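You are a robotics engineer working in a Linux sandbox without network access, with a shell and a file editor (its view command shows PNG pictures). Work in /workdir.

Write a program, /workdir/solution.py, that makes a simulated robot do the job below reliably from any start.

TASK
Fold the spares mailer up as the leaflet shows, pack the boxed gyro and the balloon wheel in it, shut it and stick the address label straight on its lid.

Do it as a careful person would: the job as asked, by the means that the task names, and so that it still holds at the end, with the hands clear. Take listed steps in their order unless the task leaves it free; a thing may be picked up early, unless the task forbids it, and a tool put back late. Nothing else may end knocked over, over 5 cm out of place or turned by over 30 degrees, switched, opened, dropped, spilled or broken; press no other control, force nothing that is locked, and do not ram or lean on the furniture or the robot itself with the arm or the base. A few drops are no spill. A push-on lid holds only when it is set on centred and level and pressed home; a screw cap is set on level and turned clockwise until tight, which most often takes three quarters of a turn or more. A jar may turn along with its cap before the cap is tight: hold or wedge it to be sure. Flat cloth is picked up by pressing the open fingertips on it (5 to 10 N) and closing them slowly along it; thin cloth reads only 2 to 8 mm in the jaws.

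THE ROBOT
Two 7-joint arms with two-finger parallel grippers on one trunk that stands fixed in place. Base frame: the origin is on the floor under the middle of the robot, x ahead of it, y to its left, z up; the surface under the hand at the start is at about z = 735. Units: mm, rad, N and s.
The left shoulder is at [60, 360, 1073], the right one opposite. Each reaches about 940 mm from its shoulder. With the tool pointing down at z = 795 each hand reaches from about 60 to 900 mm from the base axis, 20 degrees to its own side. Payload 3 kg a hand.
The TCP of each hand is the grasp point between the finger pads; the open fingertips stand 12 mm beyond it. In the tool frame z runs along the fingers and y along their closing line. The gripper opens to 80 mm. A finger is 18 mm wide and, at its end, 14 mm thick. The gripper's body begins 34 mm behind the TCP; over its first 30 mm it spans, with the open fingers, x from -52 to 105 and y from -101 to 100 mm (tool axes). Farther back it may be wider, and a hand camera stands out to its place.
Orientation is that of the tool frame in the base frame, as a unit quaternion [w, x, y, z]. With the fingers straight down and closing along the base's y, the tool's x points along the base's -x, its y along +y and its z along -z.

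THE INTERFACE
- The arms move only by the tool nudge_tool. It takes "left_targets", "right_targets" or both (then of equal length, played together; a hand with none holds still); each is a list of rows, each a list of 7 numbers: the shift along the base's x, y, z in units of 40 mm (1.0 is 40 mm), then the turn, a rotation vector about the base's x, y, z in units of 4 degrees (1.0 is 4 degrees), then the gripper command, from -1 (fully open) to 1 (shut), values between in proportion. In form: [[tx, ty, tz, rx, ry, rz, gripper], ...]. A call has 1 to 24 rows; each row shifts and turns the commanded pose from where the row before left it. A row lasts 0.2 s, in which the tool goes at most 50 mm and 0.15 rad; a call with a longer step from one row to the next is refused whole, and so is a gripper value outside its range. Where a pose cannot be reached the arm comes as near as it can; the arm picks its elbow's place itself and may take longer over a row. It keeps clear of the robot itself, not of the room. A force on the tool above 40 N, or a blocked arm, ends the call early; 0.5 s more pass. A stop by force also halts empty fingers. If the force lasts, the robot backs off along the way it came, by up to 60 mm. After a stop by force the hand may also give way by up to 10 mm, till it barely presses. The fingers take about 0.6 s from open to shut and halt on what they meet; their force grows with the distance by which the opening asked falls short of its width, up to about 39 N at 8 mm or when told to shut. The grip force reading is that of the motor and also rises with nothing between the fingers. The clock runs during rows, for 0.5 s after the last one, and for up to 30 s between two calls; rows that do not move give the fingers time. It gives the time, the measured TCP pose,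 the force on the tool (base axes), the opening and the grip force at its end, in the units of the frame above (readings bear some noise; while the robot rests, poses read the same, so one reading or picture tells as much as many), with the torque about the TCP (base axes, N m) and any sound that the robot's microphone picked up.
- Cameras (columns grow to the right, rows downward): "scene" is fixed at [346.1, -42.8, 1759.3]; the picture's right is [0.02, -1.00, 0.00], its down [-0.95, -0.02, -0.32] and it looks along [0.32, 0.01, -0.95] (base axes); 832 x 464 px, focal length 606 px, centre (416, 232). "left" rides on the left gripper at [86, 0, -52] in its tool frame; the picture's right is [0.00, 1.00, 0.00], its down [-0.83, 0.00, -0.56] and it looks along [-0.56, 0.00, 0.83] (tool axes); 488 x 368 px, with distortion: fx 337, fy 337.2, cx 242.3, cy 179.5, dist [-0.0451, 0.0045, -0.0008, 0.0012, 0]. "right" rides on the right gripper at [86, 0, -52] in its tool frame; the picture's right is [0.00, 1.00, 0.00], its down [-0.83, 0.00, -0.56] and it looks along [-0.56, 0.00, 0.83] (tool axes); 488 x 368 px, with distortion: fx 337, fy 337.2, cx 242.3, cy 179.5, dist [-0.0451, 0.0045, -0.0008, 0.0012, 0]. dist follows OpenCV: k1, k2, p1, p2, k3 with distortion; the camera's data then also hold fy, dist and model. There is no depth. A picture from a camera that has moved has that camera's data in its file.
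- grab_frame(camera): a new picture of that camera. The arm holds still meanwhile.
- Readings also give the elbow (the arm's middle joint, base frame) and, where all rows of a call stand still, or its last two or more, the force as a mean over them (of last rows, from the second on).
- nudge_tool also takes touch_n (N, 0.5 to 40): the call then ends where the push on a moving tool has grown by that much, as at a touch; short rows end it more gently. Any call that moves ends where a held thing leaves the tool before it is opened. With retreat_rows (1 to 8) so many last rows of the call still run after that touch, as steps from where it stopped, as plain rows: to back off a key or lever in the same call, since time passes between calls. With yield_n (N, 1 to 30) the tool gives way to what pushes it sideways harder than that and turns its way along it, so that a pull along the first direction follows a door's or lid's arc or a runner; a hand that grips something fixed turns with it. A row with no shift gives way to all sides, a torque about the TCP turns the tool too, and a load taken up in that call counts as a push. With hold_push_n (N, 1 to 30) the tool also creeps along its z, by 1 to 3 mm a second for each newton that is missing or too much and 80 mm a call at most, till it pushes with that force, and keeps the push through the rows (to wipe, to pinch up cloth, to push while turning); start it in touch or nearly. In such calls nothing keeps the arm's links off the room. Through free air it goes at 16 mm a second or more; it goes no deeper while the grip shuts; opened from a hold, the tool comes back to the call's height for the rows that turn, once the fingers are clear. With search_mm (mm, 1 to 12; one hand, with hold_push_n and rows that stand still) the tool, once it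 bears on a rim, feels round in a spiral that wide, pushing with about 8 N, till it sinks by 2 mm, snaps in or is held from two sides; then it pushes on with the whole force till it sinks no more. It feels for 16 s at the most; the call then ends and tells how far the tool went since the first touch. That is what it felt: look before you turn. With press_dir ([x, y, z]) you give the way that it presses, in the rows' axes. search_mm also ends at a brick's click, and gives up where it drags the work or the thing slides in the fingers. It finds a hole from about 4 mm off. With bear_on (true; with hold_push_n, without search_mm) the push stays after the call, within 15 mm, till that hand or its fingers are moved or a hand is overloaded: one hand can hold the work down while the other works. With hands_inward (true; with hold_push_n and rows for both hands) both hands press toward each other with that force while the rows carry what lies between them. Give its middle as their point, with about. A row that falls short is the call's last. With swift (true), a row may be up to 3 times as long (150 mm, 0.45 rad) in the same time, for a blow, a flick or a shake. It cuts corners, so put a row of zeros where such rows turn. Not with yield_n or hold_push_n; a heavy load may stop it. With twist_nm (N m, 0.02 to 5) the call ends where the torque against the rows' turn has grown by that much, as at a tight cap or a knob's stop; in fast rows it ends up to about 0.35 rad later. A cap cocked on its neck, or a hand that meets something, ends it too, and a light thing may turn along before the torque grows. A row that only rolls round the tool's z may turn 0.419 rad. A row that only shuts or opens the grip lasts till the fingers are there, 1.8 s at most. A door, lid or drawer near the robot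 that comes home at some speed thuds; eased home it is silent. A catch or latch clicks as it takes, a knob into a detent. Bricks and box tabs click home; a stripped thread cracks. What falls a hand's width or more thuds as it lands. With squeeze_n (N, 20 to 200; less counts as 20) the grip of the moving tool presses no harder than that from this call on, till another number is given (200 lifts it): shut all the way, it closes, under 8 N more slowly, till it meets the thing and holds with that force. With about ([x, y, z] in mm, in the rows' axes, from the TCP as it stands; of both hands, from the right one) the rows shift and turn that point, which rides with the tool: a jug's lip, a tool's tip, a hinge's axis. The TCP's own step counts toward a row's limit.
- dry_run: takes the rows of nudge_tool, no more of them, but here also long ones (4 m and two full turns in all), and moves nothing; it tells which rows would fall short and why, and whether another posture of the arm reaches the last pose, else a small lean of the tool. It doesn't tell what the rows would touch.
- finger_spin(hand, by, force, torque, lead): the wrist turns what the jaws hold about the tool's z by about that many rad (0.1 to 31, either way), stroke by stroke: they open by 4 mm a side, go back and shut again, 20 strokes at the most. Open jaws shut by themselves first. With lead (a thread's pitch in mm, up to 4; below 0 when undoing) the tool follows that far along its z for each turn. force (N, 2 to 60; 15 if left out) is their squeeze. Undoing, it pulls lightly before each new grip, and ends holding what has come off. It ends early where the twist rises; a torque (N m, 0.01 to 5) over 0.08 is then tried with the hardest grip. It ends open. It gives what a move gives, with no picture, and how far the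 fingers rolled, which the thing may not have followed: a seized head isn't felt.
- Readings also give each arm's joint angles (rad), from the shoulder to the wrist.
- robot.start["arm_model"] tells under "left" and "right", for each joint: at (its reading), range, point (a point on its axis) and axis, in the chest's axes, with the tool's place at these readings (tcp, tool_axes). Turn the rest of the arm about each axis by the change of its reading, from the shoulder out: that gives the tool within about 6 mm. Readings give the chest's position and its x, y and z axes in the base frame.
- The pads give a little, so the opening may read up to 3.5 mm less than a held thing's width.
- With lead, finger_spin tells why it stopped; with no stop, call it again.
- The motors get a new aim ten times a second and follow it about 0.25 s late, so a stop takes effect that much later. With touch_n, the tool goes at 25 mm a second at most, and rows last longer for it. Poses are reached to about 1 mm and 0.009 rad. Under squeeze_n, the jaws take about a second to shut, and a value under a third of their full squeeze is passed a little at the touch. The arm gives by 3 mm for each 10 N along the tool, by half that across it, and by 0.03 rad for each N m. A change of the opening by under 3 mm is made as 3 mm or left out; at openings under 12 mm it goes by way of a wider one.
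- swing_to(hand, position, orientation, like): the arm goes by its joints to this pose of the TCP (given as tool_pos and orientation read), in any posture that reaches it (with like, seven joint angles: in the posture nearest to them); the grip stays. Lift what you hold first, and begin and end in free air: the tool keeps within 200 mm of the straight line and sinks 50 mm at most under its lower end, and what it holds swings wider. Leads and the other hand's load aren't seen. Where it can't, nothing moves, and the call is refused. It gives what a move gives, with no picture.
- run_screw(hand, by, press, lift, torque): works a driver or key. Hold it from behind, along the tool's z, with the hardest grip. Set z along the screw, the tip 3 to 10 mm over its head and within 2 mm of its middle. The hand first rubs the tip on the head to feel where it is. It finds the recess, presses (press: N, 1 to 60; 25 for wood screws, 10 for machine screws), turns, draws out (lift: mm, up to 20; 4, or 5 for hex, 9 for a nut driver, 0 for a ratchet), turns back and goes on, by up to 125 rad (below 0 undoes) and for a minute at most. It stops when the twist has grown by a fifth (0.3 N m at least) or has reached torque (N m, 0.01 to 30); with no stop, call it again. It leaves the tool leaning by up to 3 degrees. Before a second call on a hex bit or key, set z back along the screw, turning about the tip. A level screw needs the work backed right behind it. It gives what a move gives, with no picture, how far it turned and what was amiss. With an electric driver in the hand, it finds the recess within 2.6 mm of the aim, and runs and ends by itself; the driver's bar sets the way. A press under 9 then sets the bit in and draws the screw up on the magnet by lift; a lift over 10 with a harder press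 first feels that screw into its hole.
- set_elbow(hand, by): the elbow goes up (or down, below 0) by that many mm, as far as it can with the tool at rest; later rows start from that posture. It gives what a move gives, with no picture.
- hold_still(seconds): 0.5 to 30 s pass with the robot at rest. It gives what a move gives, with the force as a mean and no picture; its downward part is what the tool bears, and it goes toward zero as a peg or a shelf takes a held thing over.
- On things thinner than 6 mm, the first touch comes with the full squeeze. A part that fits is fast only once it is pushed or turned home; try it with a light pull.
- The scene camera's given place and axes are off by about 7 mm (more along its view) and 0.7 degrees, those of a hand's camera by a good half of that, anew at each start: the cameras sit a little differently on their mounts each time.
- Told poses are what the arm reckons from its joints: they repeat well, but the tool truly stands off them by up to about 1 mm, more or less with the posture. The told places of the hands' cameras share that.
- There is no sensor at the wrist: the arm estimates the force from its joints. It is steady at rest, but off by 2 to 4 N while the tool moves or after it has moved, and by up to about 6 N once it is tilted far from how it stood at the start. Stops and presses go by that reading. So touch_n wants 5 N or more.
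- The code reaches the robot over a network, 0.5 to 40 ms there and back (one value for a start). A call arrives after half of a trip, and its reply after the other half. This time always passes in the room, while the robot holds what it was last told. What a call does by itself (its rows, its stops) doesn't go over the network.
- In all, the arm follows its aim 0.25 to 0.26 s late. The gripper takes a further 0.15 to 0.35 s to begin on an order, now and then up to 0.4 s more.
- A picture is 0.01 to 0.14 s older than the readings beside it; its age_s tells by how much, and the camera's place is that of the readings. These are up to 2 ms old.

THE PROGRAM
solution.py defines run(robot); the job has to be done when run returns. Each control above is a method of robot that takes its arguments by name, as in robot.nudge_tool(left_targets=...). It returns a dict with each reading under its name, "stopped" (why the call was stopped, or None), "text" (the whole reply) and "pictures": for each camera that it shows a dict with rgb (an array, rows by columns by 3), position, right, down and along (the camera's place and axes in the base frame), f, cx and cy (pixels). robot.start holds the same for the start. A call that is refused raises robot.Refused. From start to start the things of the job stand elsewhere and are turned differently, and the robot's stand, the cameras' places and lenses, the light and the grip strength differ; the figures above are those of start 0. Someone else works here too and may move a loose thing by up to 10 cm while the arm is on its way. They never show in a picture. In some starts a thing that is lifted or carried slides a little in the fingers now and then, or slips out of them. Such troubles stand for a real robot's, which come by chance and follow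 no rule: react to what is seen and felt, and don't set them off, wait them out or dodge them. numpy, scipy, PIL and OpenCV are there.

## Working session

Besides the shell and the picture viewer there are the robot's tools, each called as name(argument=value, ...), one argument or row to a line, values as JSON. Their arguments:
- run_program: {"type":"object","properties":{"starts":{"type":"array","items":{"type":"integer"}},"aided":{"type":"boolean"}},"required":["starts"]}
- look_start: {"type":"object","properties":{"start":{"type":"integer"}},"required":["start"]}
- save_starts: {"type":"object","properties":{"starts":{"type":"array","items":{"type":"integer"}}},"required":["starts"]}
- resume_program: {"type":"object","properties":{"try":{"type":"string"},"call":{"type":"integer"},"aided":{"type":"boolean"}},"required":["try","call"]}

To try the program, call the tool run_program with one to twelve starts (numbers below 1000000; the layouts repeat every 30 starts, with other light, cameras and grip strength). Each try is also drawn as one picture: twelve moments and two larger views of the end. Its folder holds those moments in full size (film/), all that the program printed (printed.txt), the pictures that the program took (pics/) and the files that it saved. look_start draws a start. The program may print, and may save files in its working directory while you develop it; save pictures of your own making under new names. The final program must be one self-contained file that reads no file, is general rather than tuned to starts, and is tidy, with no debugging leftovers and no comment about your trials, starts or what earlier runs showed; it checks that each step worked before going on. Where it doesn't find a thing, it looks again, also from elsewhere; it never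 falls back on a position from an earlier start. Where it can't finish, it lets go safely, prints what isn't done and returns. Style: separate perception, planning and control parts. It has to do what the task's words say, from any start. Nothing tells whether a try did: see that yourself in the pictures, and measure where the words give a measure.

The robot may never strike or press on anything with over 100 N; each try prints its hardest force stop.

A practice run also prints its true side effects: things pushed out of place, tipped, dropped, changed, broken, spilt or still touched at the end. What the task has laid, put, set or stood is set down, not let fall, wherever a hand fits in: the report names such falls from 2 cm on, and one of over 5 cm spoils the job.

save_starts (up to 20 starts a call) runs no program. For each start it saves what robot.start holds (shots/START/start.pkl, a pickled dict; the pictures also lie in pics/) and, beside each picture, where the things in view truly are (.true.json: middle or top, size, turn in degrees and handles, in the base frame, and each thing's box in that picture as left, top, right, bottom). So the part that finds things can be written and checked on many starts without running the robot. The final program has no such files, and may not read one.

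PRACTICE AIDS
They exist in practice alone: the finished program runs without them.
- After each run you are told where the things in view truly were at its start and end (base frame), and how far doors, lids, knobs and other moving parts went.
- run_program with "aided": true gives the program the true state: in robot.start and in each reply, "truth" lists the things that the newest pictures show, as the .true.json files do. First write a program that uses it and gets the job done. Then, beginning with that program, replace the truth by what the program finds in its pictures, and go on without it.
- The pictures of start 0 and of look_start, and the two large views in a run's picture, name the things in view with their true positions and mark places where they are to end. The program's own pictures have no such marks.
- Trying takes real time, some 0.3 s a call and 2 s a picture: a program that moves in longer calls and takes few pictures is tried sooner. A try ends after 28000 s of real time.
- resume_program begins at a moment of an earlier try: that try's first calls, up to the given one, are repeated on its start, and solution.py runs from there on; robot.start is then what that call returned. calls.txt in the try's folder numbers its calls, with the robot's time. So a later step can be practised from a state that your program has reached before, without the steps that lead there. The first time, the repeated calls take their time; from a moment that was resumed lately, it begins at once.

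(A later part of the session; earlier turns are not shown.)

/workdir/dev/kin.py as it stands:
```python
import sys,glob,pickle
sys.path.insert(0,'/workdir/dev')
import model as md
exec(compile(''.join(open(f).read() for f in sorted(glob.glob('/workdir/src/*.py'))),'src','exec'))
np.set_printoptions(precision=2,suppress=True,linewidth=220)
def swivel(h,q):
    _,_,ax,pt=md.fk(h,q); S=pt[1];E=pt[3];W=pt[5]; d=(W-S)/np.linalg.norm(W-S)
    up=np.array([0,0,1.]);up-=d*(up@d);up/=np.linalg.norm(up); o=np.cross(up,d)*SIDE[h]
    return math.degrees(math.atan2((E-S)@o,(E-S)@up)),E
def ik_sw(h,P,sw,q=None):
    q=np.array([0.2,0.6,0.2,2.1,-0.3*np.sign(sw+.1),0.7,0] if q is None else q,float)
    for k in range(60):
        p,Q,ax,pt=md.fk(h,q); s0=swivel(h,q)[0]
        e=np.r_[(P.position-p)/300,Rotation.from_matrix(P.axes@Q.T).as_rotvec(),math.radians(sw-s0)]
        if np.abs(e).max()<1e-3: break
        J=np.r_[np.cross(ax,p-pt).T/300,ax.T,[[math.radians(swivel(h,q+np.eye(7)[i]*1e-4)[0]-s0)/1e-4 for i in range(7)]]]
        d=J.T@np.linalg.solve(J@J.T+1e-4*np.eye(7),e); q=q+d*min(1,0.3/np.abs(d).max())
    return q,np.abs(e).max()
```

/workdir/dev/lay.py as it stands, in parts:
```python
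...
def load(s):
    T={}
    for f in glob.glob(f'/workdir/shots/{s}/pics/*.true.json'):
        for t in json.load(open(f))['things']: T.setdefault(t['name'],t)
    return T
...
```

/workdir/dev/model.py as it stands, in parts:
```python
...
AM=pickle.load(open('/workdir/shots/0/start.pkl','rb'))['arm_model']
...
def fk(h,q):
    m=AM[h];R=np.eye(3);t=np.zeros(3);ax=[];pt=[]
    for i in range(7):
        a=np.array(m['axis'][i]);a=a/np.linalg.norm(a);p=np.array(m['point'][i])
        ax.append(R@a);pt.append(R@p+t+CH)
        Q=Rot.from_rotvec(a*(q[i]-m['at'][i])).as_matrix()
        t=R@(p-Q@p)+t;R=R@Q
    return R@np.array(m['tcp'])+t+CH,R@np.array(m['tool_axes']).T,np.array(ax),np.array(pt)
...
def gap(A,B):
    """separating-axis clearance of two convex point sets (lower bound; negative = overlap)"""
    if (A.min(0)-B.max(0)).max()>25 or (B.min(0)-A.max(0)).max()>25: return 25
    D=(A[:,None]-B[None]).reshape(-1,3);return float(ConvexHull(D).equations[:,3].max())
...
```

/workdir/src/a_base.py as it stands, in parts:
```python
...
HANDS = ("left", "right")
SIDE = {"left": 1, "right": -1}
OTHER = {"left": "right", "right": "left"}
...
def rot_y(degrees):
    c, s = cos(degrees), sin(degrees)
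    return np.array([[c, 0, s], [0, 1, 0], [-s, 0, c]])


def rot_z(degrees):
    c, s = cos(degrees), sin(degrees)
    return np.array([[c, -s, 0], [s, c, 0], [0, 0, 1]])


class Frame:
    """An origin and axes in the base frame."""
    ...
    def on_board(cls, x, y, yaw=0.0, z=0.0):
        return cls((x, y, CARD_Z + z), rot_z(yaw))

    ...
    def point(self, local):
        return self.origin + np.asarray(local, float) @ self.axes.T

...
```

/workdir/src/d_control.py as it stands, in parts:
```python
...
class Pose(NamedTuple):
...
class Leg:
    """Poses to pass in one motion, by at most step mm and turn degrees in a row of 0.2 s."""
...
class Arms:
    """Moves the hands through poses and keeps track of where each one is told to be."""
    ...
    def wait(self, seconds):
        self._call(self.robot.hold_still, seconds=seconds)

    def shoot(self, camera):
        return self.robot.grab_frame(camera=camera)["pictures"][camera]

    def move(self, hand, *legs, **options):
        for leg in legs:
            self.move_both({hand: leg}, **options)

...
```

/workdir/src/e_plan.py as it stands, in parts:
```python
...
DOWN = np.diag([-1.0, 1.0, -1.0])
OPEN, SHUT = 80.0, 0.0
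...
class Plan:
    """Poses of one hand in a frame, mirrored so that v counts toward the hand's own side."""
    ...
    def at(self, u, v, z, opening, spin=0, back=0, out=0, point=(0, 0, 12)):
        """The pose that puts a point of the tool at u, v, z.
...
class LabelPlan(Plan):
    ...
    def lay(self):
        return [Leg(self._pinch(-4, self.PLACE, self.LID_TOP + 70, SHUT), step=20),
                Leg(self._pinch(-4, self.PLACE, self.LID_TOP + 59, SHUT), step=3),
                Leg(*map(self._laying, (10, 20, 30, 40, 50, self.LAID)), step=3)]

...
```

```bash
cd /workdir; ls runs/061_start22/film runs/061_start19/film; cat runs/061_start22/film/*.json 2>/dev/null | head -c 600; python3 - <<'E'
import pickle,numpy as np
for s in (22,19):
  C=pickle.load(open(f'runs/061_start{s}/dev.pkl','rb'))['calls']
  for c in C:
    if c['name'] in('swing_to','set_elbow'): print(s,c['n'],c['name'],c['args'].get('hand'),c['args'].get('by'),c['left_elbow'],c['right_elbow'],c['stopped'])
  E=np.array([c['left_elbow'] for c in C]); print('L max y',E[E[:,1].argmax()]); E=np.array([c['right_elbow'] for c in C]); print('R min y',E[E[:,1].argmin()])
E
```

```text
runs/061_start19/film:
00_0s.png
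01_21s.png
02_50s.png
03_71s.png
04_89s.png
05_120s.png
06_153s.png
07_182s.png
08_220s.png
09_259s.png
10_322s.png
11_367s.png

runs/061_start22/film:
00_0s.png
01_17s.png
02_37s.png
03_61s.png
04_85s.png
05_103s.png
06_135s.png
07_164s.png
08_201s.png
09_251s.png
10_299s.png
11_338s.png
22 35 swing_to left None [141.0, 527.0, 1341.9] [78.9, -355.0, 1398.8] None
22 36 swing_to right None [141.1, 526.1, 1342.0] [134.0, -530.0, 1342.0] None
22 37 set_elbow left -72.09933065635892 [149.1, 542.1, 1328.9] [134.0, -530.0, 1342.0] stopped (left hand): the arm was blocked; the commanded pose is now the measured one
22 70 set_elbow right -54.66733476464378 [63.9, 219.1, 1367.9] [243.0, -557.0, 1258.1] None
L max y [ 149.1  542.1 1328.9]
R min y [ 244.  -627.9 1104. ]
19 27 swing_to left None [97.0, 542.9, 1341.1] [111.9, -339.2, 1394.9] None
19 28 swing_to right None [97.0, 542.9, 1341.1] [191.8, -490.0, 1342.0] None
19 29 set_elbow left -70.69702418719658 [124.0, 612.2, 1271.3] [191.8, -490.0, 1342.0] None
19 62 set_elbow right -85.04534055197291 [176.0, 611.1, 1246.9] [296.0, -500.0, 1249.9] None
19 101 set_elbow right 43.284586492257176 [292.0, 559.0, 1189.1] [299.9, -512.2, 1234.0] None
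19 152 set_elbow left 54.68875149644805 [213.1, 601.0, 1230.9] [364.1, -454.1, 1146.1] None
19 186 set_elbow left 101.17214593142239 [160.9, 547.0, 1321.1] [301.0, -508.0, 1237.0] None
L max y [ 224.   636.8 1129.8]
R min y [ 315. -554. 1136.]
```

View /workdir/runs/061_start19/film.png

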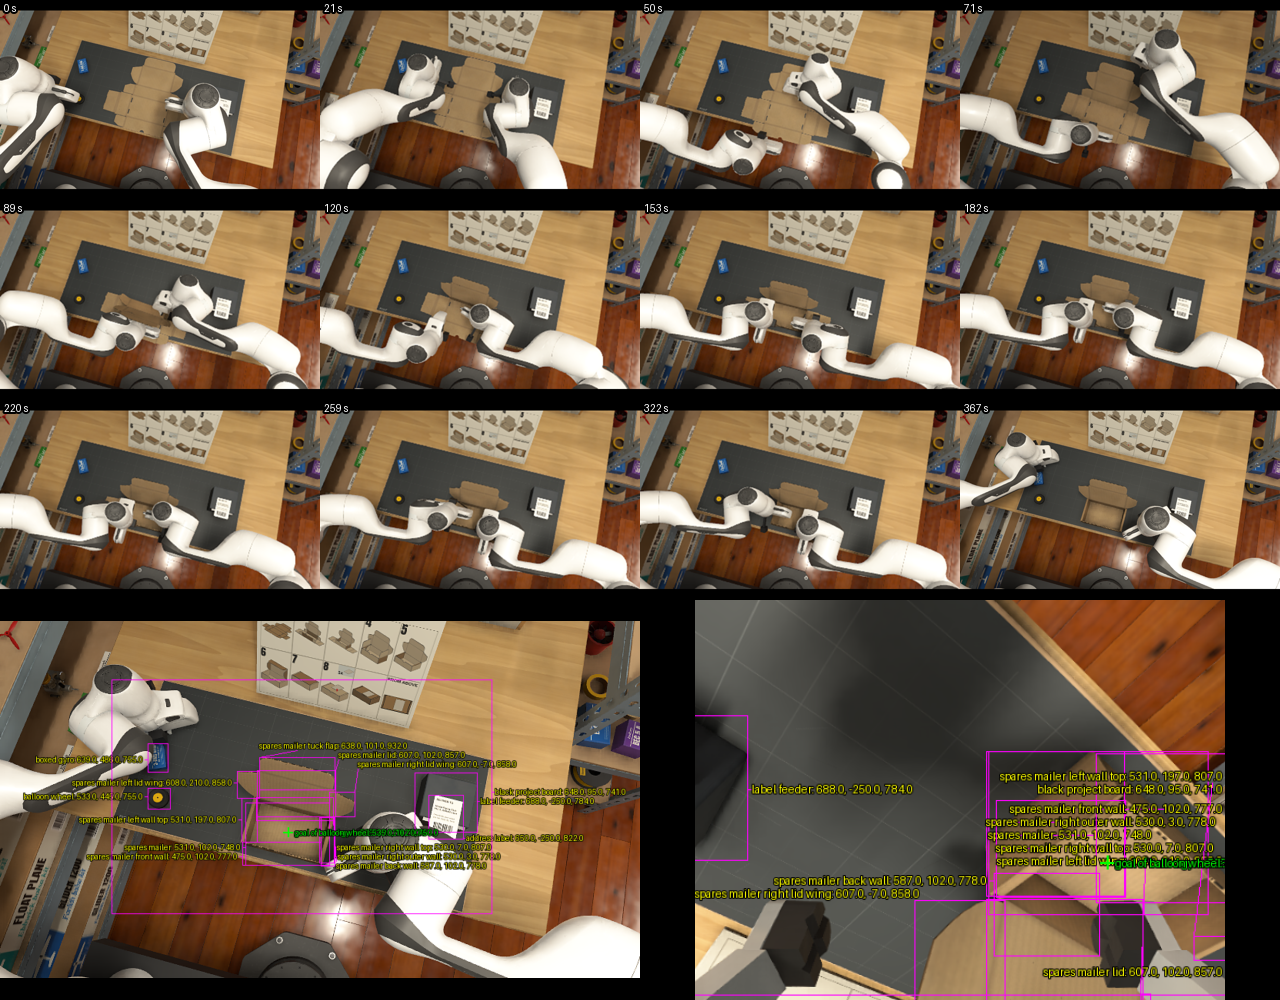

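```bash
cd /workdir; cat > tmp/lookaround.py <<'E'

def run(robot):
    arms=Arms(robot); F=Frame.on_board(565,0)
    # right camera looks to the left and back, left camera to the right
    def pose(h,spin,back,out,v=230,z=380,u=-20): return Plan(F,h).at(u,v,z,OPEN,spin,back,out)
    for h in HANDS:
        o=OTHER[h]
        arms.move(o,Leg(Plan(F,o).at(120,150,130,OPEN,0)))
        arms.move(h,Leg(pose(h,0,0,0)))
        for sp,out in ((100,40),(135,60),(160,0)):
            R=F.axes@rot_z(-SIDE[h]*sp)@rot_y(-55)@DOWN
            try:
                arms.move(h,Leg(Pose(F.point((0,SIDE[h]*230,400)),R,80)))
            except Trouble as e: print(e)
            arms.wait(0.5); arms.shoot(h)
        arms.move(h,Leg(pose(h,60,0,0)))
E
cat src/a_base.py src/b_percep.py src/d_control.py src/e_plan.py tmp/lookaround.py > solution.py; python3 -c "
import numpy as np
from PIL import Image
a=[Image.open('/workdir/runs/061_start22/film/'+f) for f in ('00_0s.png','03_61s.png')]
print(a[0].size)
Image.fromarray(np.vstack([np.array(x) for x in a])).save('/workdir/tmp/v.png')"
```

```text
(640, 400)
```

View /workdir/tmp/v.png

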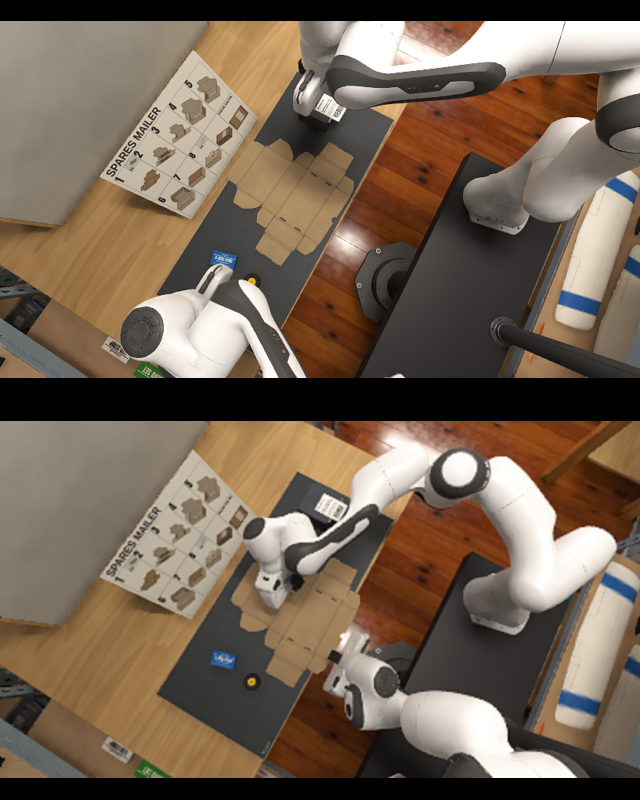

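run_program(
  starts=[0],
)

```text
start 0: the program ran to its end; ended at 32 s after 24 calls; force stops 0; side effects: none; picture: runs/062_start0/film.png
truly, at the start (base frame, mm): spares mailer middle [619.0, -6.0, 748.0], turned -90.0 degrees; boxed gyro middle [763.0, 316.0, 755.0], turned 56.0 degrees; spares mailer inside top [623.0, -6.0, 750.0], turned -90.0 degrees; balloon wheel middle [590.0, 272.0, 755.0], turned -167.0 degrees; address label middle [707.0, -350.0, 822.0], turned -90.0 degrees; spares mailer right front ear middle [535.0, -126.0, 748.0], turned to -0.0 degrees (shut 90.0, open 0.0); spares mailer right wall top middle [620.0, -166.0, 748.0], turned to -0.0 degrees (shut 90.0, open 0.0); spares mailer right outer wall middle [620.0, -134.0, 748.0], turned to 0.0 degrees (shut 90.0, open 0.0); spares mailer right inner wall middle [620.0, -198.0, 748.0], turned to -0.0 degrees (shut 90.0, open 0.0); spares mailer right back ear middle [704.0, -125.0, 748.0], turned to 0.0 degrees (shut 90.0, open 0.0); spares mailer front wall middle [533.0, -7.0, 748.0], turned to 0.0 degrees (shut 90.0, open 0.0); spares mailer back wall middle [704.0, -5.0, 748.0], turned to -0.0 degrees (shut 90.0, open 0.0); spares mailer left inner wall middle [617.0, 186.0, 748.0], turned to -0.0 degrees (shut 90.0, open 0.0); black project board middle [702.0, -5.0, 741.0], turned -90.0 degrees; spares mailer left front ear middle [533.0, 113.0, 748.0], turned to -0.0 degrees (shut 90.0, open 0.0); spares mailer left wall top middle [617.0, 154.0, 748.0], turned to -0.0 degrees (shut 90.0, open 0.0)
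truly, at the end (base frame, mm): spares mailer middle [619.0, -6.0, 748.0], turned -90.0 degrees; boxed gyro middle [763.0, 316.0, 755.0], turned 56.0 degrees; spares mailer inside top [623.0, -6.0, 750.0], turned -90.0 degrees; balloon wheel middle [590.0, 272.0, 755.0], turned -167.0 degrees; address label middle [707.0, -350.0, 822.0], turned -90.0 degrees; spares mailer left back ear middle [702.0, 114.0, 748.0], turned to 0.0 degrees (shut 90.0, open 0.0); spares mailer left wall top middle [617.0, 154.0, 748.0], turned to -0.0 degrees (shut 90.0, open 0.0); spares mailer left outer wall middle [618.0, 121.0, 748.0], turned to 0.0 degrees (shut 90.0, open 0.0); spares mailer left inner wall middle [617.0, 186.0, 748.0], turned to -0.0 degrees (shut 90.0, open 0.0); spares mailer left lid wing middle [788.0, 104.0, 748.0], turned to 0.0 degrees (shut 90.0, open 0.0); spares mailer left front ear middle [533.0, 113.0, 748.0], turned to -0.0 degrees (shut 90.0, open 0.0); spares mailer back wall middle [704.0, -5.0, 748.0], turned to -0.0 degrees (shut 90.0, open 0.0); black project board middle [702.0, -5.0, 741.0], turned -90.0 degrees; spares mailer lid middle [788.0, -5.0, 748.0], turned to 0.0 degrees (shut 90.0, open 0.0); spares mailer front wall middle [533.0, -7.0, 748.0], turned to 0.0 degrees (shut 90.0, open 0.0); spares mailer tuck flap middle [868.0, -4.0, 748.0], turned to 0.0 degrees (shut 90.0, open 0.0)
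truly, parts that move: spares mailer right front ear turns from 90 (shut) to 0 (open) degrees: -0 at the start, -0 to -0 on the way, -0 at the end; spares mailer right wall top turns from 90 (shut) to 0 (open) degrees: -0 at the start, -0 to -0 on the way, -0 at the end; spares mailer right outer wall turns from 90 (shut) to 0 (open) degrees: 0 at the start, 0 to 0 on the way, 0 at the end; spares mailer right inner wall turns from 90 (shut) to 0 (open) degrees: -0 at the start, -0 to -0 on the way, -0 at the end; spares mailer right back ear turns from 90 (shut) to 0 (open) degrees: 0 at the start, 0 to 0 on the way, 0 at the end; spares mailer front wall turns from 90 (shut) to 0 (open) degrees: 0 at the start, 0 to 0 on the way, 0 at the end; spares mailer back wall turns from 90 (shut) to 0 (open) degrees: -0 at the start, -0 to -0 on the way, -0 at the end; spares mailer left inner wall turns from 90 (shut) to 0 (open) degrees: -0 at the start, -0 to -0 on the way, -0 at the end
```

```bash
cd /workdir; ls runs/062_start0/pics | head -30; python3 -c "
import numpy as np,glob,json
from PIL import Image
f=sorted(x for x in glob.glob('/workdir/runs/062_start0/pics/*.png') if not x.split('/')[-1].startswith('000'))
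for x in f:
    j=json.load(open(x[:-4]+'.json')); print(x[-14:],np.round(j['position']),np.round(j['along'],2))
a=[np.array(Image.open(x))[:,:,:3] for x in f]
Image.fromarray(np.vstack([np.hstack(a[:3]),np.hstack(a[3:6])])).save('/workdir/tmp/v.png')"
```

```text
000_left.json
000_left.png
000_right.json
000_right.png
000_scene.json
000_scene.png
006_left.json
006_left.png
009_left.json
009_left.png
013_left.json
013_left.png
021_right.json
021_right.png
024_right.json
024_right.png
028_right.json
028_right.png
s/006_left.png [ 581.  320. 1107.] [-0.18 -0.98 -0.01]
s/009_left.png [ 630.  295. 1107.] [-0.71 -0.71 -0.02]
s/013_left.png [ 652.  261. 1107.] [-0.94 -0.34 -0.01]
/021_right.png [ 581. -320. 1108.] [-0.17  0.98 -0.01]
/024_right.png [ 630. -295. 1108.] [-0.71  0.71 -0.01]
/028_right.png [ 652. -261. 1108.] [-0.94  0.34 -0.01]
```

View /workdir/tmp/v.png

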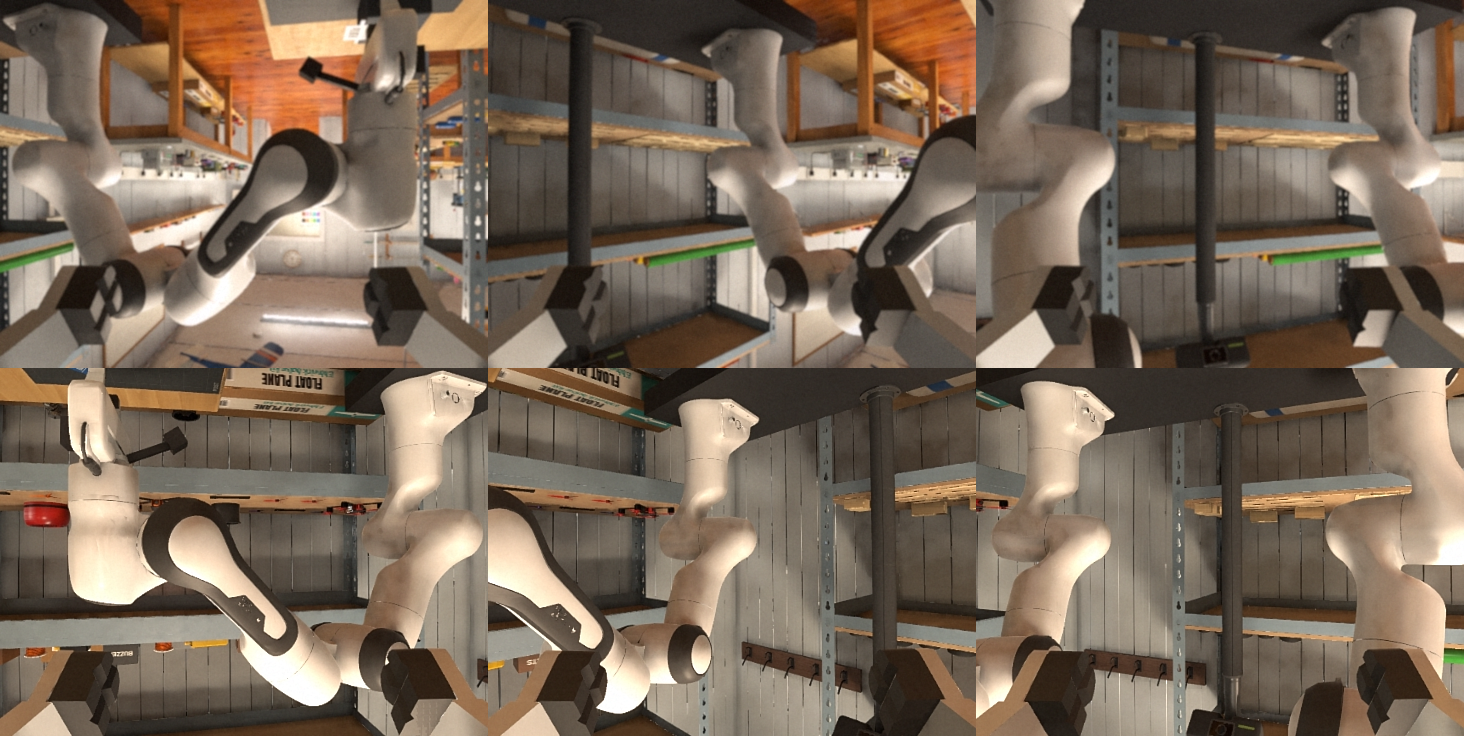

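```bash
cd /workdir; python3 -c "
import numpy as np,glob,json,cv2
from PIL import Image
ims=[]
for s in range(30):
    a=cv2.resize(np.array(Image.open(f'/workdir/shots/{s}/pics/000_scene.png'))[:,:,:3],(320,178),interpolation=cv2.INTER_AREA); cv2.putText(a,str(s),(280,170),0,0.6,(255,255,0),2); ims.append(a)
Image.fromarray(np.vstack([np.hstack(ims[i:i+5]) for i in range(0,30,5)])).save('/workdir/tmp/v.png')
Image.fromarray(np.hstack([np.array(Image.open('/workdir/shots/0/pics/000_scene.png'))[:,:300,:3],np.pad(np.array(Image.open('/workdir/runs/062_start0/pics/021_right.png'))[:,:,:3],((0,96),(0,0),(0,0)))])).resize((1576,928)).save('/workdir/tmp/v2.png')
"
```

```text
(no output)
```

View /workdir/tmp/v.png

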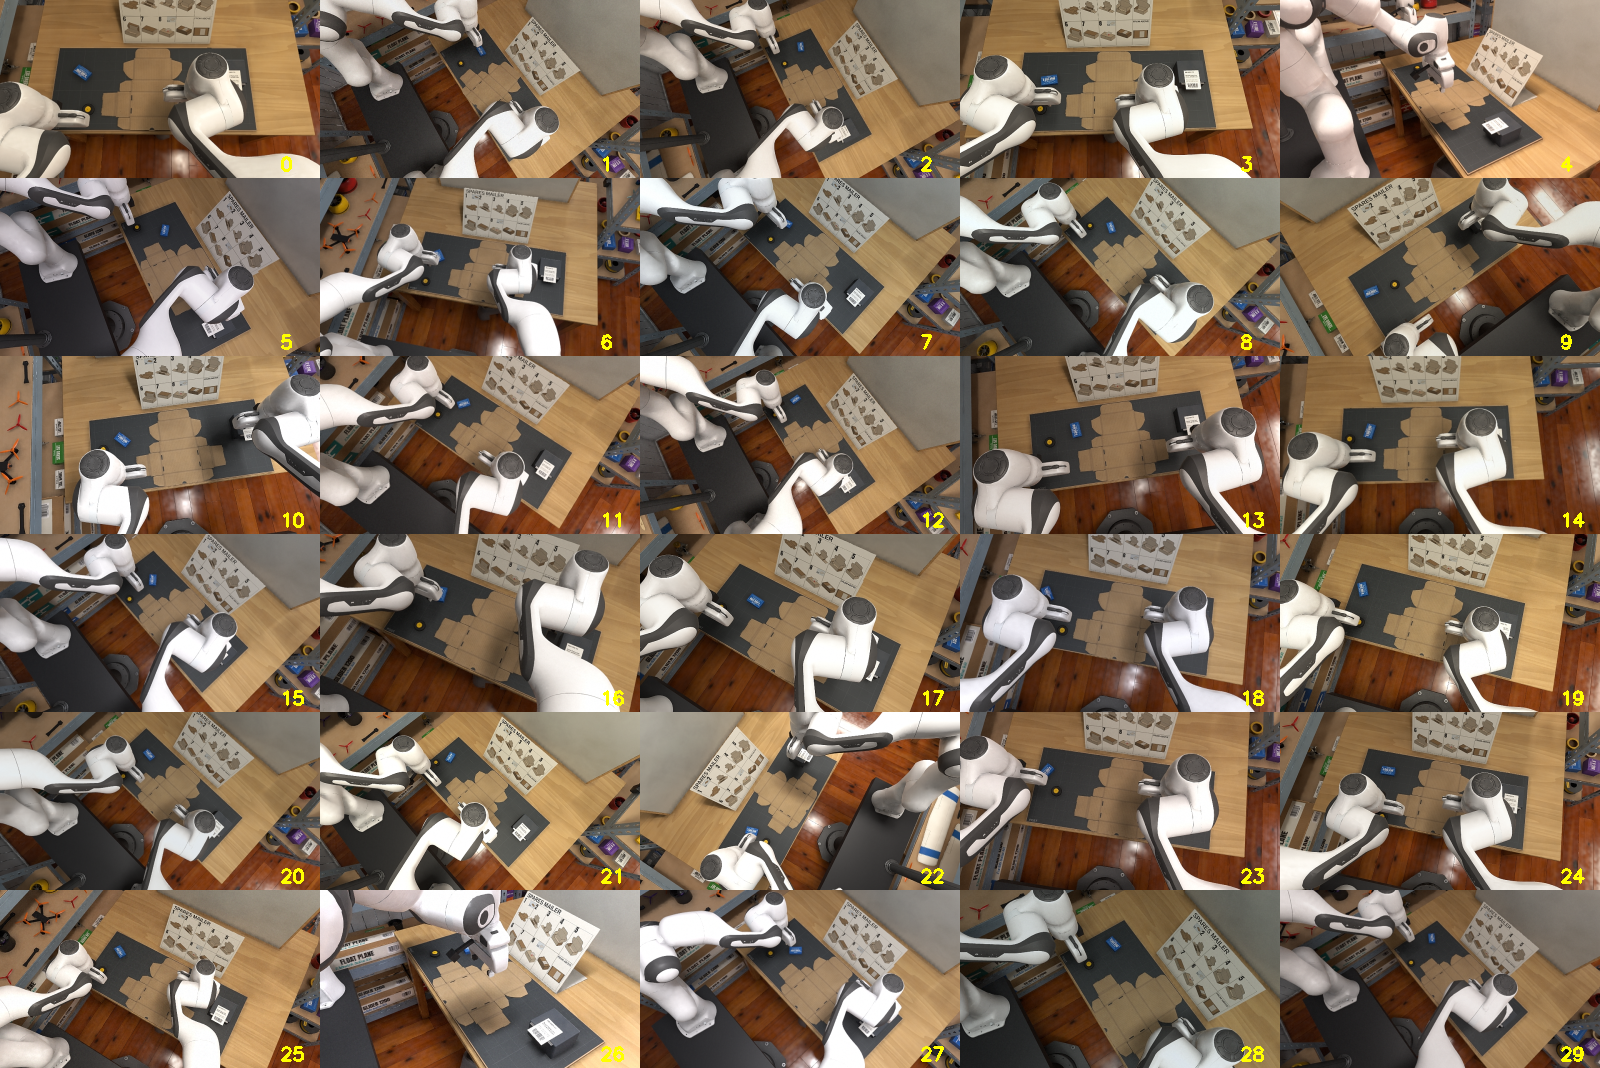

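View /workdir/tmp/v2.png

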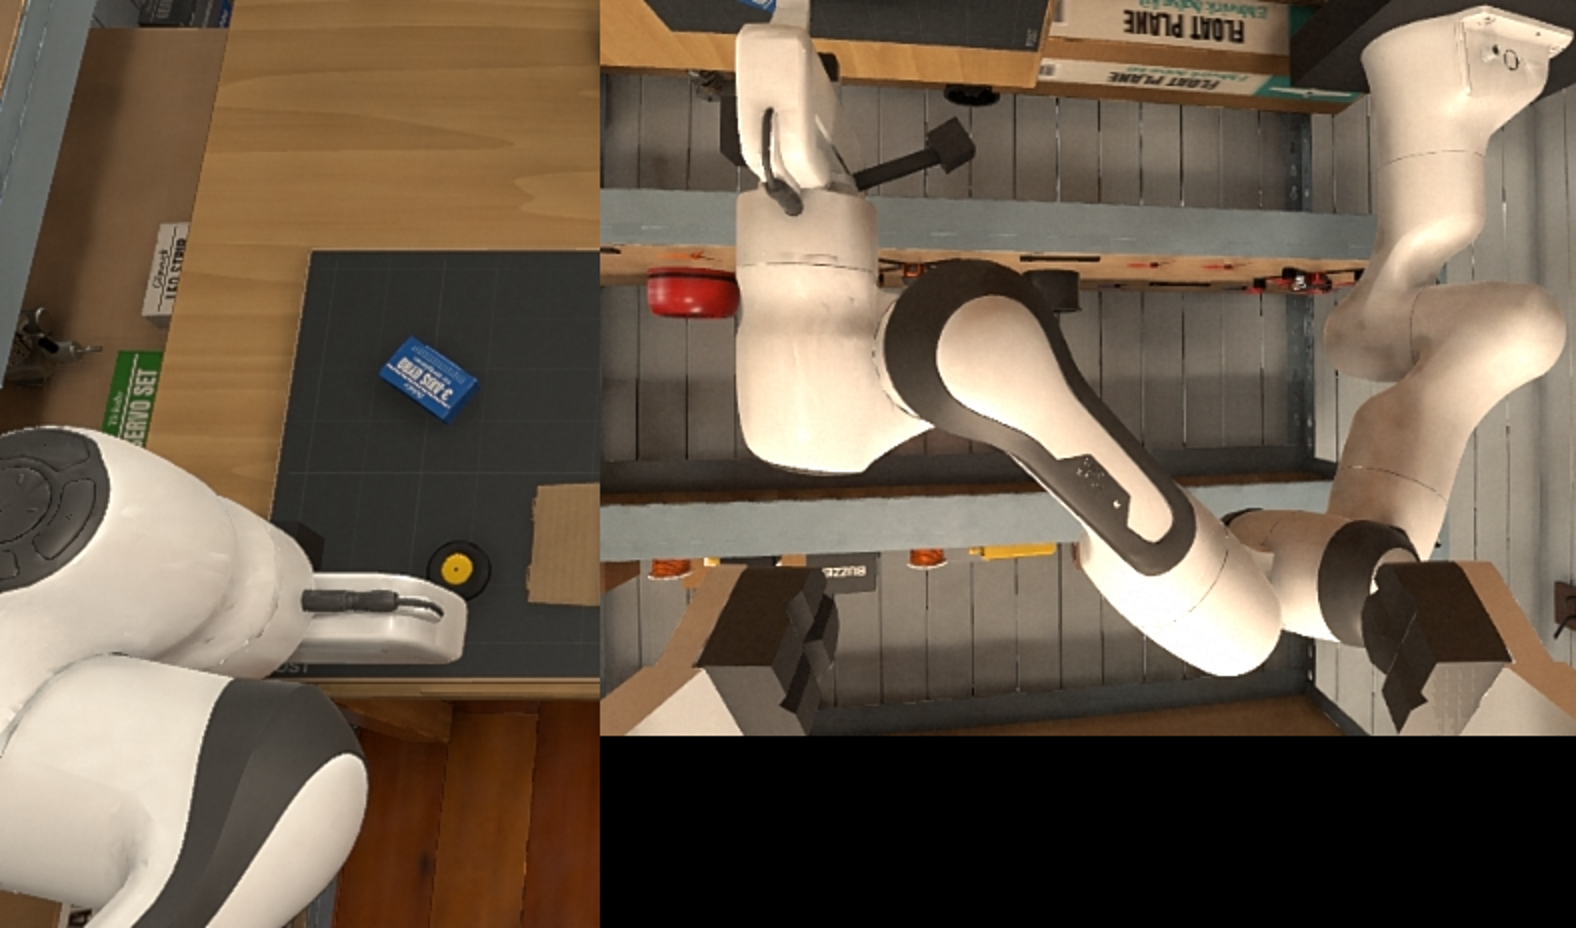

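```bash
cd /workdir/dev; cat > t13.py <<'E'
from kin import *
import json,lay
from PIL import Image
def ray(j,px,py):
    x,y=(px-j['cx'])/j['f'],(py-j['cy'])/j['f']
    if j.get('dist'): r2=x*x+y*y; g=1+j['dist'][0]*r2; x,y=x/g,y/g
    return np.array(j['position']),np.array(j['along'])+x*np.array(j['right'])+y*np.array(j['down'])
S=json.load(open('/workdir/shots/0/pics/000_scene.json')); R=json.load(open('/workdir/runs/062_start0/pics/021_right.json'))
for Y in (560,600,640,680,720):
    o=[]
    for j,p in ((S,(48,0)),(S,(2,190)),(S,(18,0)),(R,(30,94)),(R,(30,122)),(R,(30,251)),(R,(30,279)),(R,(350,105)),(R,(200,246))):
        e,d=ray(j,*p); q=e+d*(Y-e[1])/d[1]; o.append('(%d,%d)'%(q[0],q[2]))
    print(Y,*o)
# table left edge in start 0
for p in ((118,0),(80,200)): e,d=ray(S,*p); print(e+d*(735-e[2])/d[2])
# rectified top views at shelf height
ims=[]
for s in range(30):
    j=json.load(open(f'/workdir/shots/{s}/pics/000_scene.json')); im=np.array(Image.open(f'/workdir/shots/{s}/pics/000_scene.png'))[:,:,:3]
    by=lay.load(s)['address label']['centre'][1]+345
    xs=np.arange(1000,0,-4.);ys=np.arange(860,350,-4.)+by
    G=np.stack(np.broadcast_arrays(xs[:,None],ys[None],float(sys.argv[1])),-1)-j['position']
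    L=G@np.array([j['right'],j['down'],j['along']]).T
    a=cv2.remap(im,np.float32(L[...,0]/L[...,2]*j['f']+j['cx']),np.float32(L[...,1]/L[...,2]*j['f']+j['cy']),cv2.INTER_LINEAR)
    for v in (700,600,500): a[::6,int((860-v)/4)]=(255,0,0)
    cv2.putText(a,'%d:%d'%(s,by),(2,240),0,0.5,(255,255,0),1); ims.append(a)
Image.fromarray(np.vstack([np.hstack(ims[i:i+10]) for i in range(0,30,10)])).save('/workdir/tmp/v.png')
E
python3 t13.py 1000
```

```text
560 (1005,957) (677,951) (956,1017) (952,892) (951,961) (949,1274) (949,1342) (116,886) (537,1272)
600 (1049,904) (699,897) (996,967) (969,883) (967,954) (965,1282) (966,1353) (95,876) (535,1279)
640 (1093,851) (721,844) (1037,918) (986,873) (984,948) (982,1289) (982,1364) (74,866) (533,1287)
680 (1137,798) (743,790) (1077,869) (1003,863) (1001,941) (999,1297) (999,1375) (53,856) (531,1294)
720 (1180,745) (765,736) (1118,820) (1019,853) (1018,934) (1015,1305) (1016,1385) (32,846) (529,1302)
[1191.41  583.66  735.  ]
[748.88 574.96 735.  ]
```

View /workdir/tmp/v.png

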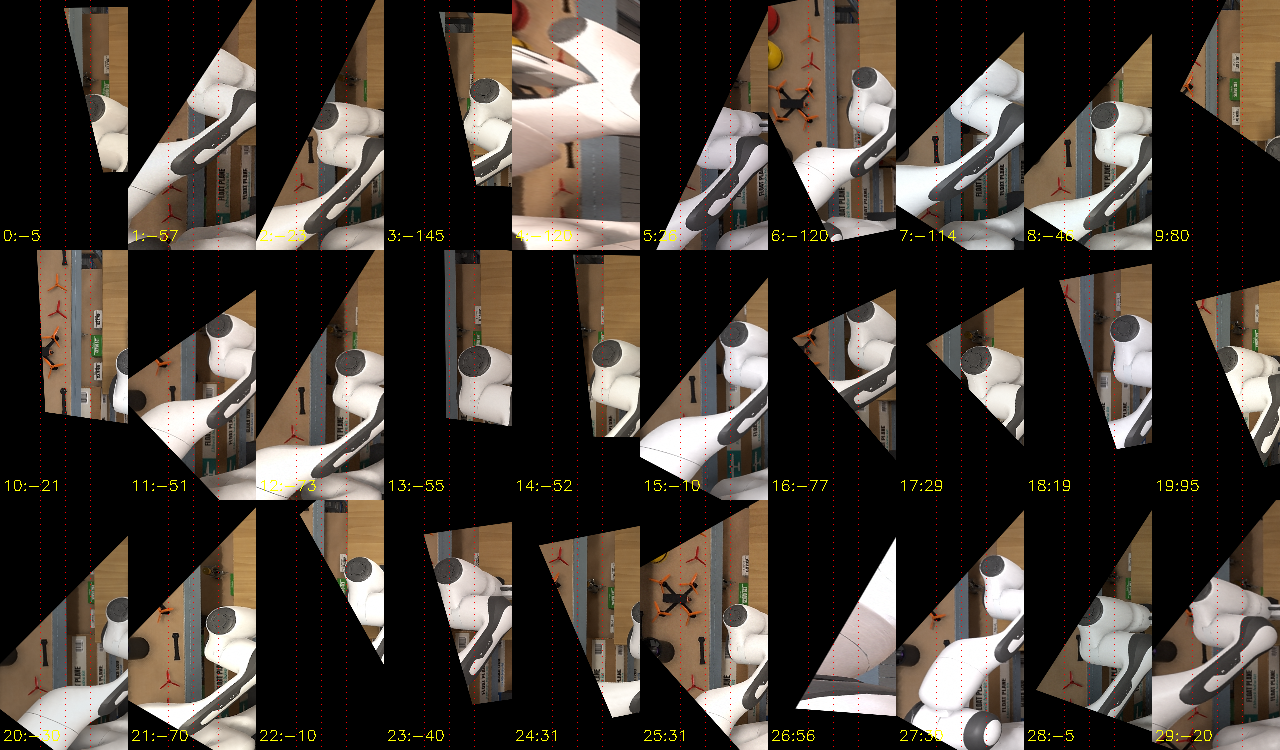

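```bash
cd /workdir
cd dev; cat > t14.py <<'E'
from kin import *
def follow(h,q,P):
    lo,hi=np.array(md.AM[h]['range']).T
    for k in range(8):
        p,Q,ax,pt=md.fk(h,q); e=np.r_[(P.position-p)/1000,Rotation.from_matrix(P.axes@Q.T).as_rotvec()]
        if np.abs(e).max()<1e-4: break
        J=np.r_[np.cross(ax,p-pt).T/1000,ax.T]; q=np.clip(q+J.T@np.linalg.solve(J@J.T+1e-5*np.eye(6),e),lo,hi)
    return q
C=pickle.load(open(sys.argv[1]+'/dev.pkl','rb'))['calls']
for a,c in zip(C,C[1:]):
    if c['name']!='nudge_tool' or c['stopped']: continue
    for h in HANDS:
        rows=c['args'].get(h+'_targets')
        if not rows: continue
        q=np.array(a[h+'_joint angles']); p,Q,_,_=md.fk(h,q); s0=swivel(h,q)[0]
        for r in np.array(rows):
            p=p+40*r[:3]; Q=Rotation.from_rotvec(np.radians(4*r[3:6])).as_matrix()@Q; q=follow(h,q,Pose(p,Q,0))
        s1=swivel(h,q)[0]; s2=swivel(h,np.array(c[h+'_joint angles']))[0]
        if abs(s1-s2)>3: print(c['n'],c['where'],h,'from %.0f model %.0f real %.0f'%(s0,s1,s2),np.array(a[h+'_joint angles']),q,np.array(c[h+'_joint angles']))
E
python3 t14.py ../runs/061_start19; echo; python3 t14.py ../runs/061_start22
```

```text
30 raise_back_wall:5 left from 60 model 42 real 48 [-1.63  0.98  1.9   2.29 -0.93  1.4   0.01] [-0.8   0.81  1.06  2.65 -2.15  0.8   2.08] [-0.88  0.91  1.11  2.67 -2.16  0.89  2.01]
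30 raise_back_wall:5 right from 37 model 73 real 70 [-1.23  0.61  1.77  2.19 -0.65  1.18  0.16] [-0.13  1.51  1.25  1.13 -0.92  1.45 -2.31] [-0.11  1.48  1.21  1.11 -0.86  1.44 -2.32]
31 raise_back_wall:5 left from 48 model 50 real 56 [-0.88  0.91  1.11  2.67 -2.16  0.89  2.01] [-0.81  0.98  1.01  2.61 -2.24  0.91  2.04] [-0.88  1.07  1.04  2.62 -2.26  0.98  1.98]
32 raise_back_wall:6 right from 70 model 70 real 66 [-0.1   1.5   1.2   1.1  -0.87  1.42 -2.33] [-0.09  1.52  1.19  1.08 -0.88  1.41 -2.34] [-0.07  1.48  1.14  1.09 -0.81  1.4  -2.36]
33 raise_back_wall:7 left from 56 model 52 real 57 [-0.88  1.07  1.04  2.62 -2.26  0.98  1.98] [-1.01  0.95  1.24  2.67 -2.06  0.93  1.87] [-1.04  1.02  1.26  2.68 -2.07  0.99  1.84]
132 fold_ears:4 left from 62 model 77 real 73 [-1.29  1.05  1.64  2.3  -1.12  1.29 -0.62] [-1.15  1.48  1.17  2.19 -1.59  0.65 -0.56] [-1.13  1.43  1.15  2.19 -1.57  0.6  -0.55]

38 raise_back_wall:5 left from 43 model 34 real -24 [-1.51  0.72  1.9   2.3  -0.72  1.22  0.1 ] [-0.32  0.73  0.94  2.48 -1.92  0.76  2.08] [-1.59 -0.63  2.46  2.65 -0.08 -0.25  1.11]
42 raise_back_wall:7 left from -21 model -3 real -34 [-1.57 -0.52  2.38  2.65 -0.12 -0.16  1.06] [-2.77 -0.19  2.86  2.54 -0.93 -0.17  1.41] [-1.33 -0.65  1.96  2.32  1.69  0.47 -0.59]
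76 raise_front_wall:8 left from -16 model -7 real -10 [-1.78 -0.48  2.53  2.56  0.26 -0.12 -1.02] [-2.23 -0.44  2.86  2.34  0.33  0.43 -1.25] [-2.08 -0.46  2.73  2.33  0.48  0.46 -1.35]
90 fold_ears:4 right from 68 model 58 real 61 [-1.05  1.32  1.13  2.29 -1.33  0.61 -0.61] [-0.96  1.12  1.17  2.28 -2.09  0.88  1.57] [-0.98  1.17  1.19  2.29 -2.11  0.92  1.55]
143 fold_ears:4 left from -9 model -15 real -26 [-1.62 -0.17  2.03  2.31  0.23  0.77 -1.31] [-2.22 -0.64  2.7   2.1   1.69  0.55 -2.45] [-1.99 -0.73  2.45  2.11  1.78  0.69 -2.42]
145 fold_ears:4 left from -23 model -15 real -32 [-1.95 -0.64  2.43  2.23  1.6   0.79 -2.33] [-2.11 -0.7   2.75  2.07  1.82 -0.12 -1.05] [-1.77 -0.84  2.4   2.13  1.78  0.12 -0.83]
146 fold_ears:4 left from -32 model -29 real -32 [-1.77 -0.84  2.4   2.13  1.78  0.12 -0.83] [-1.67 -0.79  2.43  2.24  1.42  0.16 -0.39] [-1.61 -0.83  2.37  2.23  1.46  0.21 -0.4 ]
156 fold_ears:8 left from -30 model -37 real -31 [-1.6  -0.67  2.25  2.38  1.16  0.45 -0.29] [-1.58 -0.83  2.21  2.09  1.03  0.51 -0.03] [-1.66 -0.76  2.3   2.11  0.91  0.44  0.03]
165 lock_side_wall:5 left from -27 model -15 real -20 [-1.9  -0.71  2.4   2.28  1.03  0.54 -0.32] [-2.11 -0.49  2.54  2.3   1.34  0.66 -0.68] [-2.   -0.53  2.41  2.29  1.4   0.73 -0.69]
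170 lock_side_wall:5 left from -29 model -33 real -24 [-1.75 -0.76  2.38  2.09  1.11  0.67 -0.16] [-1.68 -0.81  2.3   2.06  0.96  0.72 -0.  ] [-1.83 -0.71  2.47  2.09  0.79  0.61  0.09]
172 lock_side_wall:6 left from -24 model -15 real -19 [-1.83 -0.7   2.46  2.1   0.79  0.61  0.09] [-2.06 -0.61  2.67  2.15  1.11  0.52 -0.28] [-1.97 -0.65  2.58  2.14  1.19  0.57 -0.32]
```

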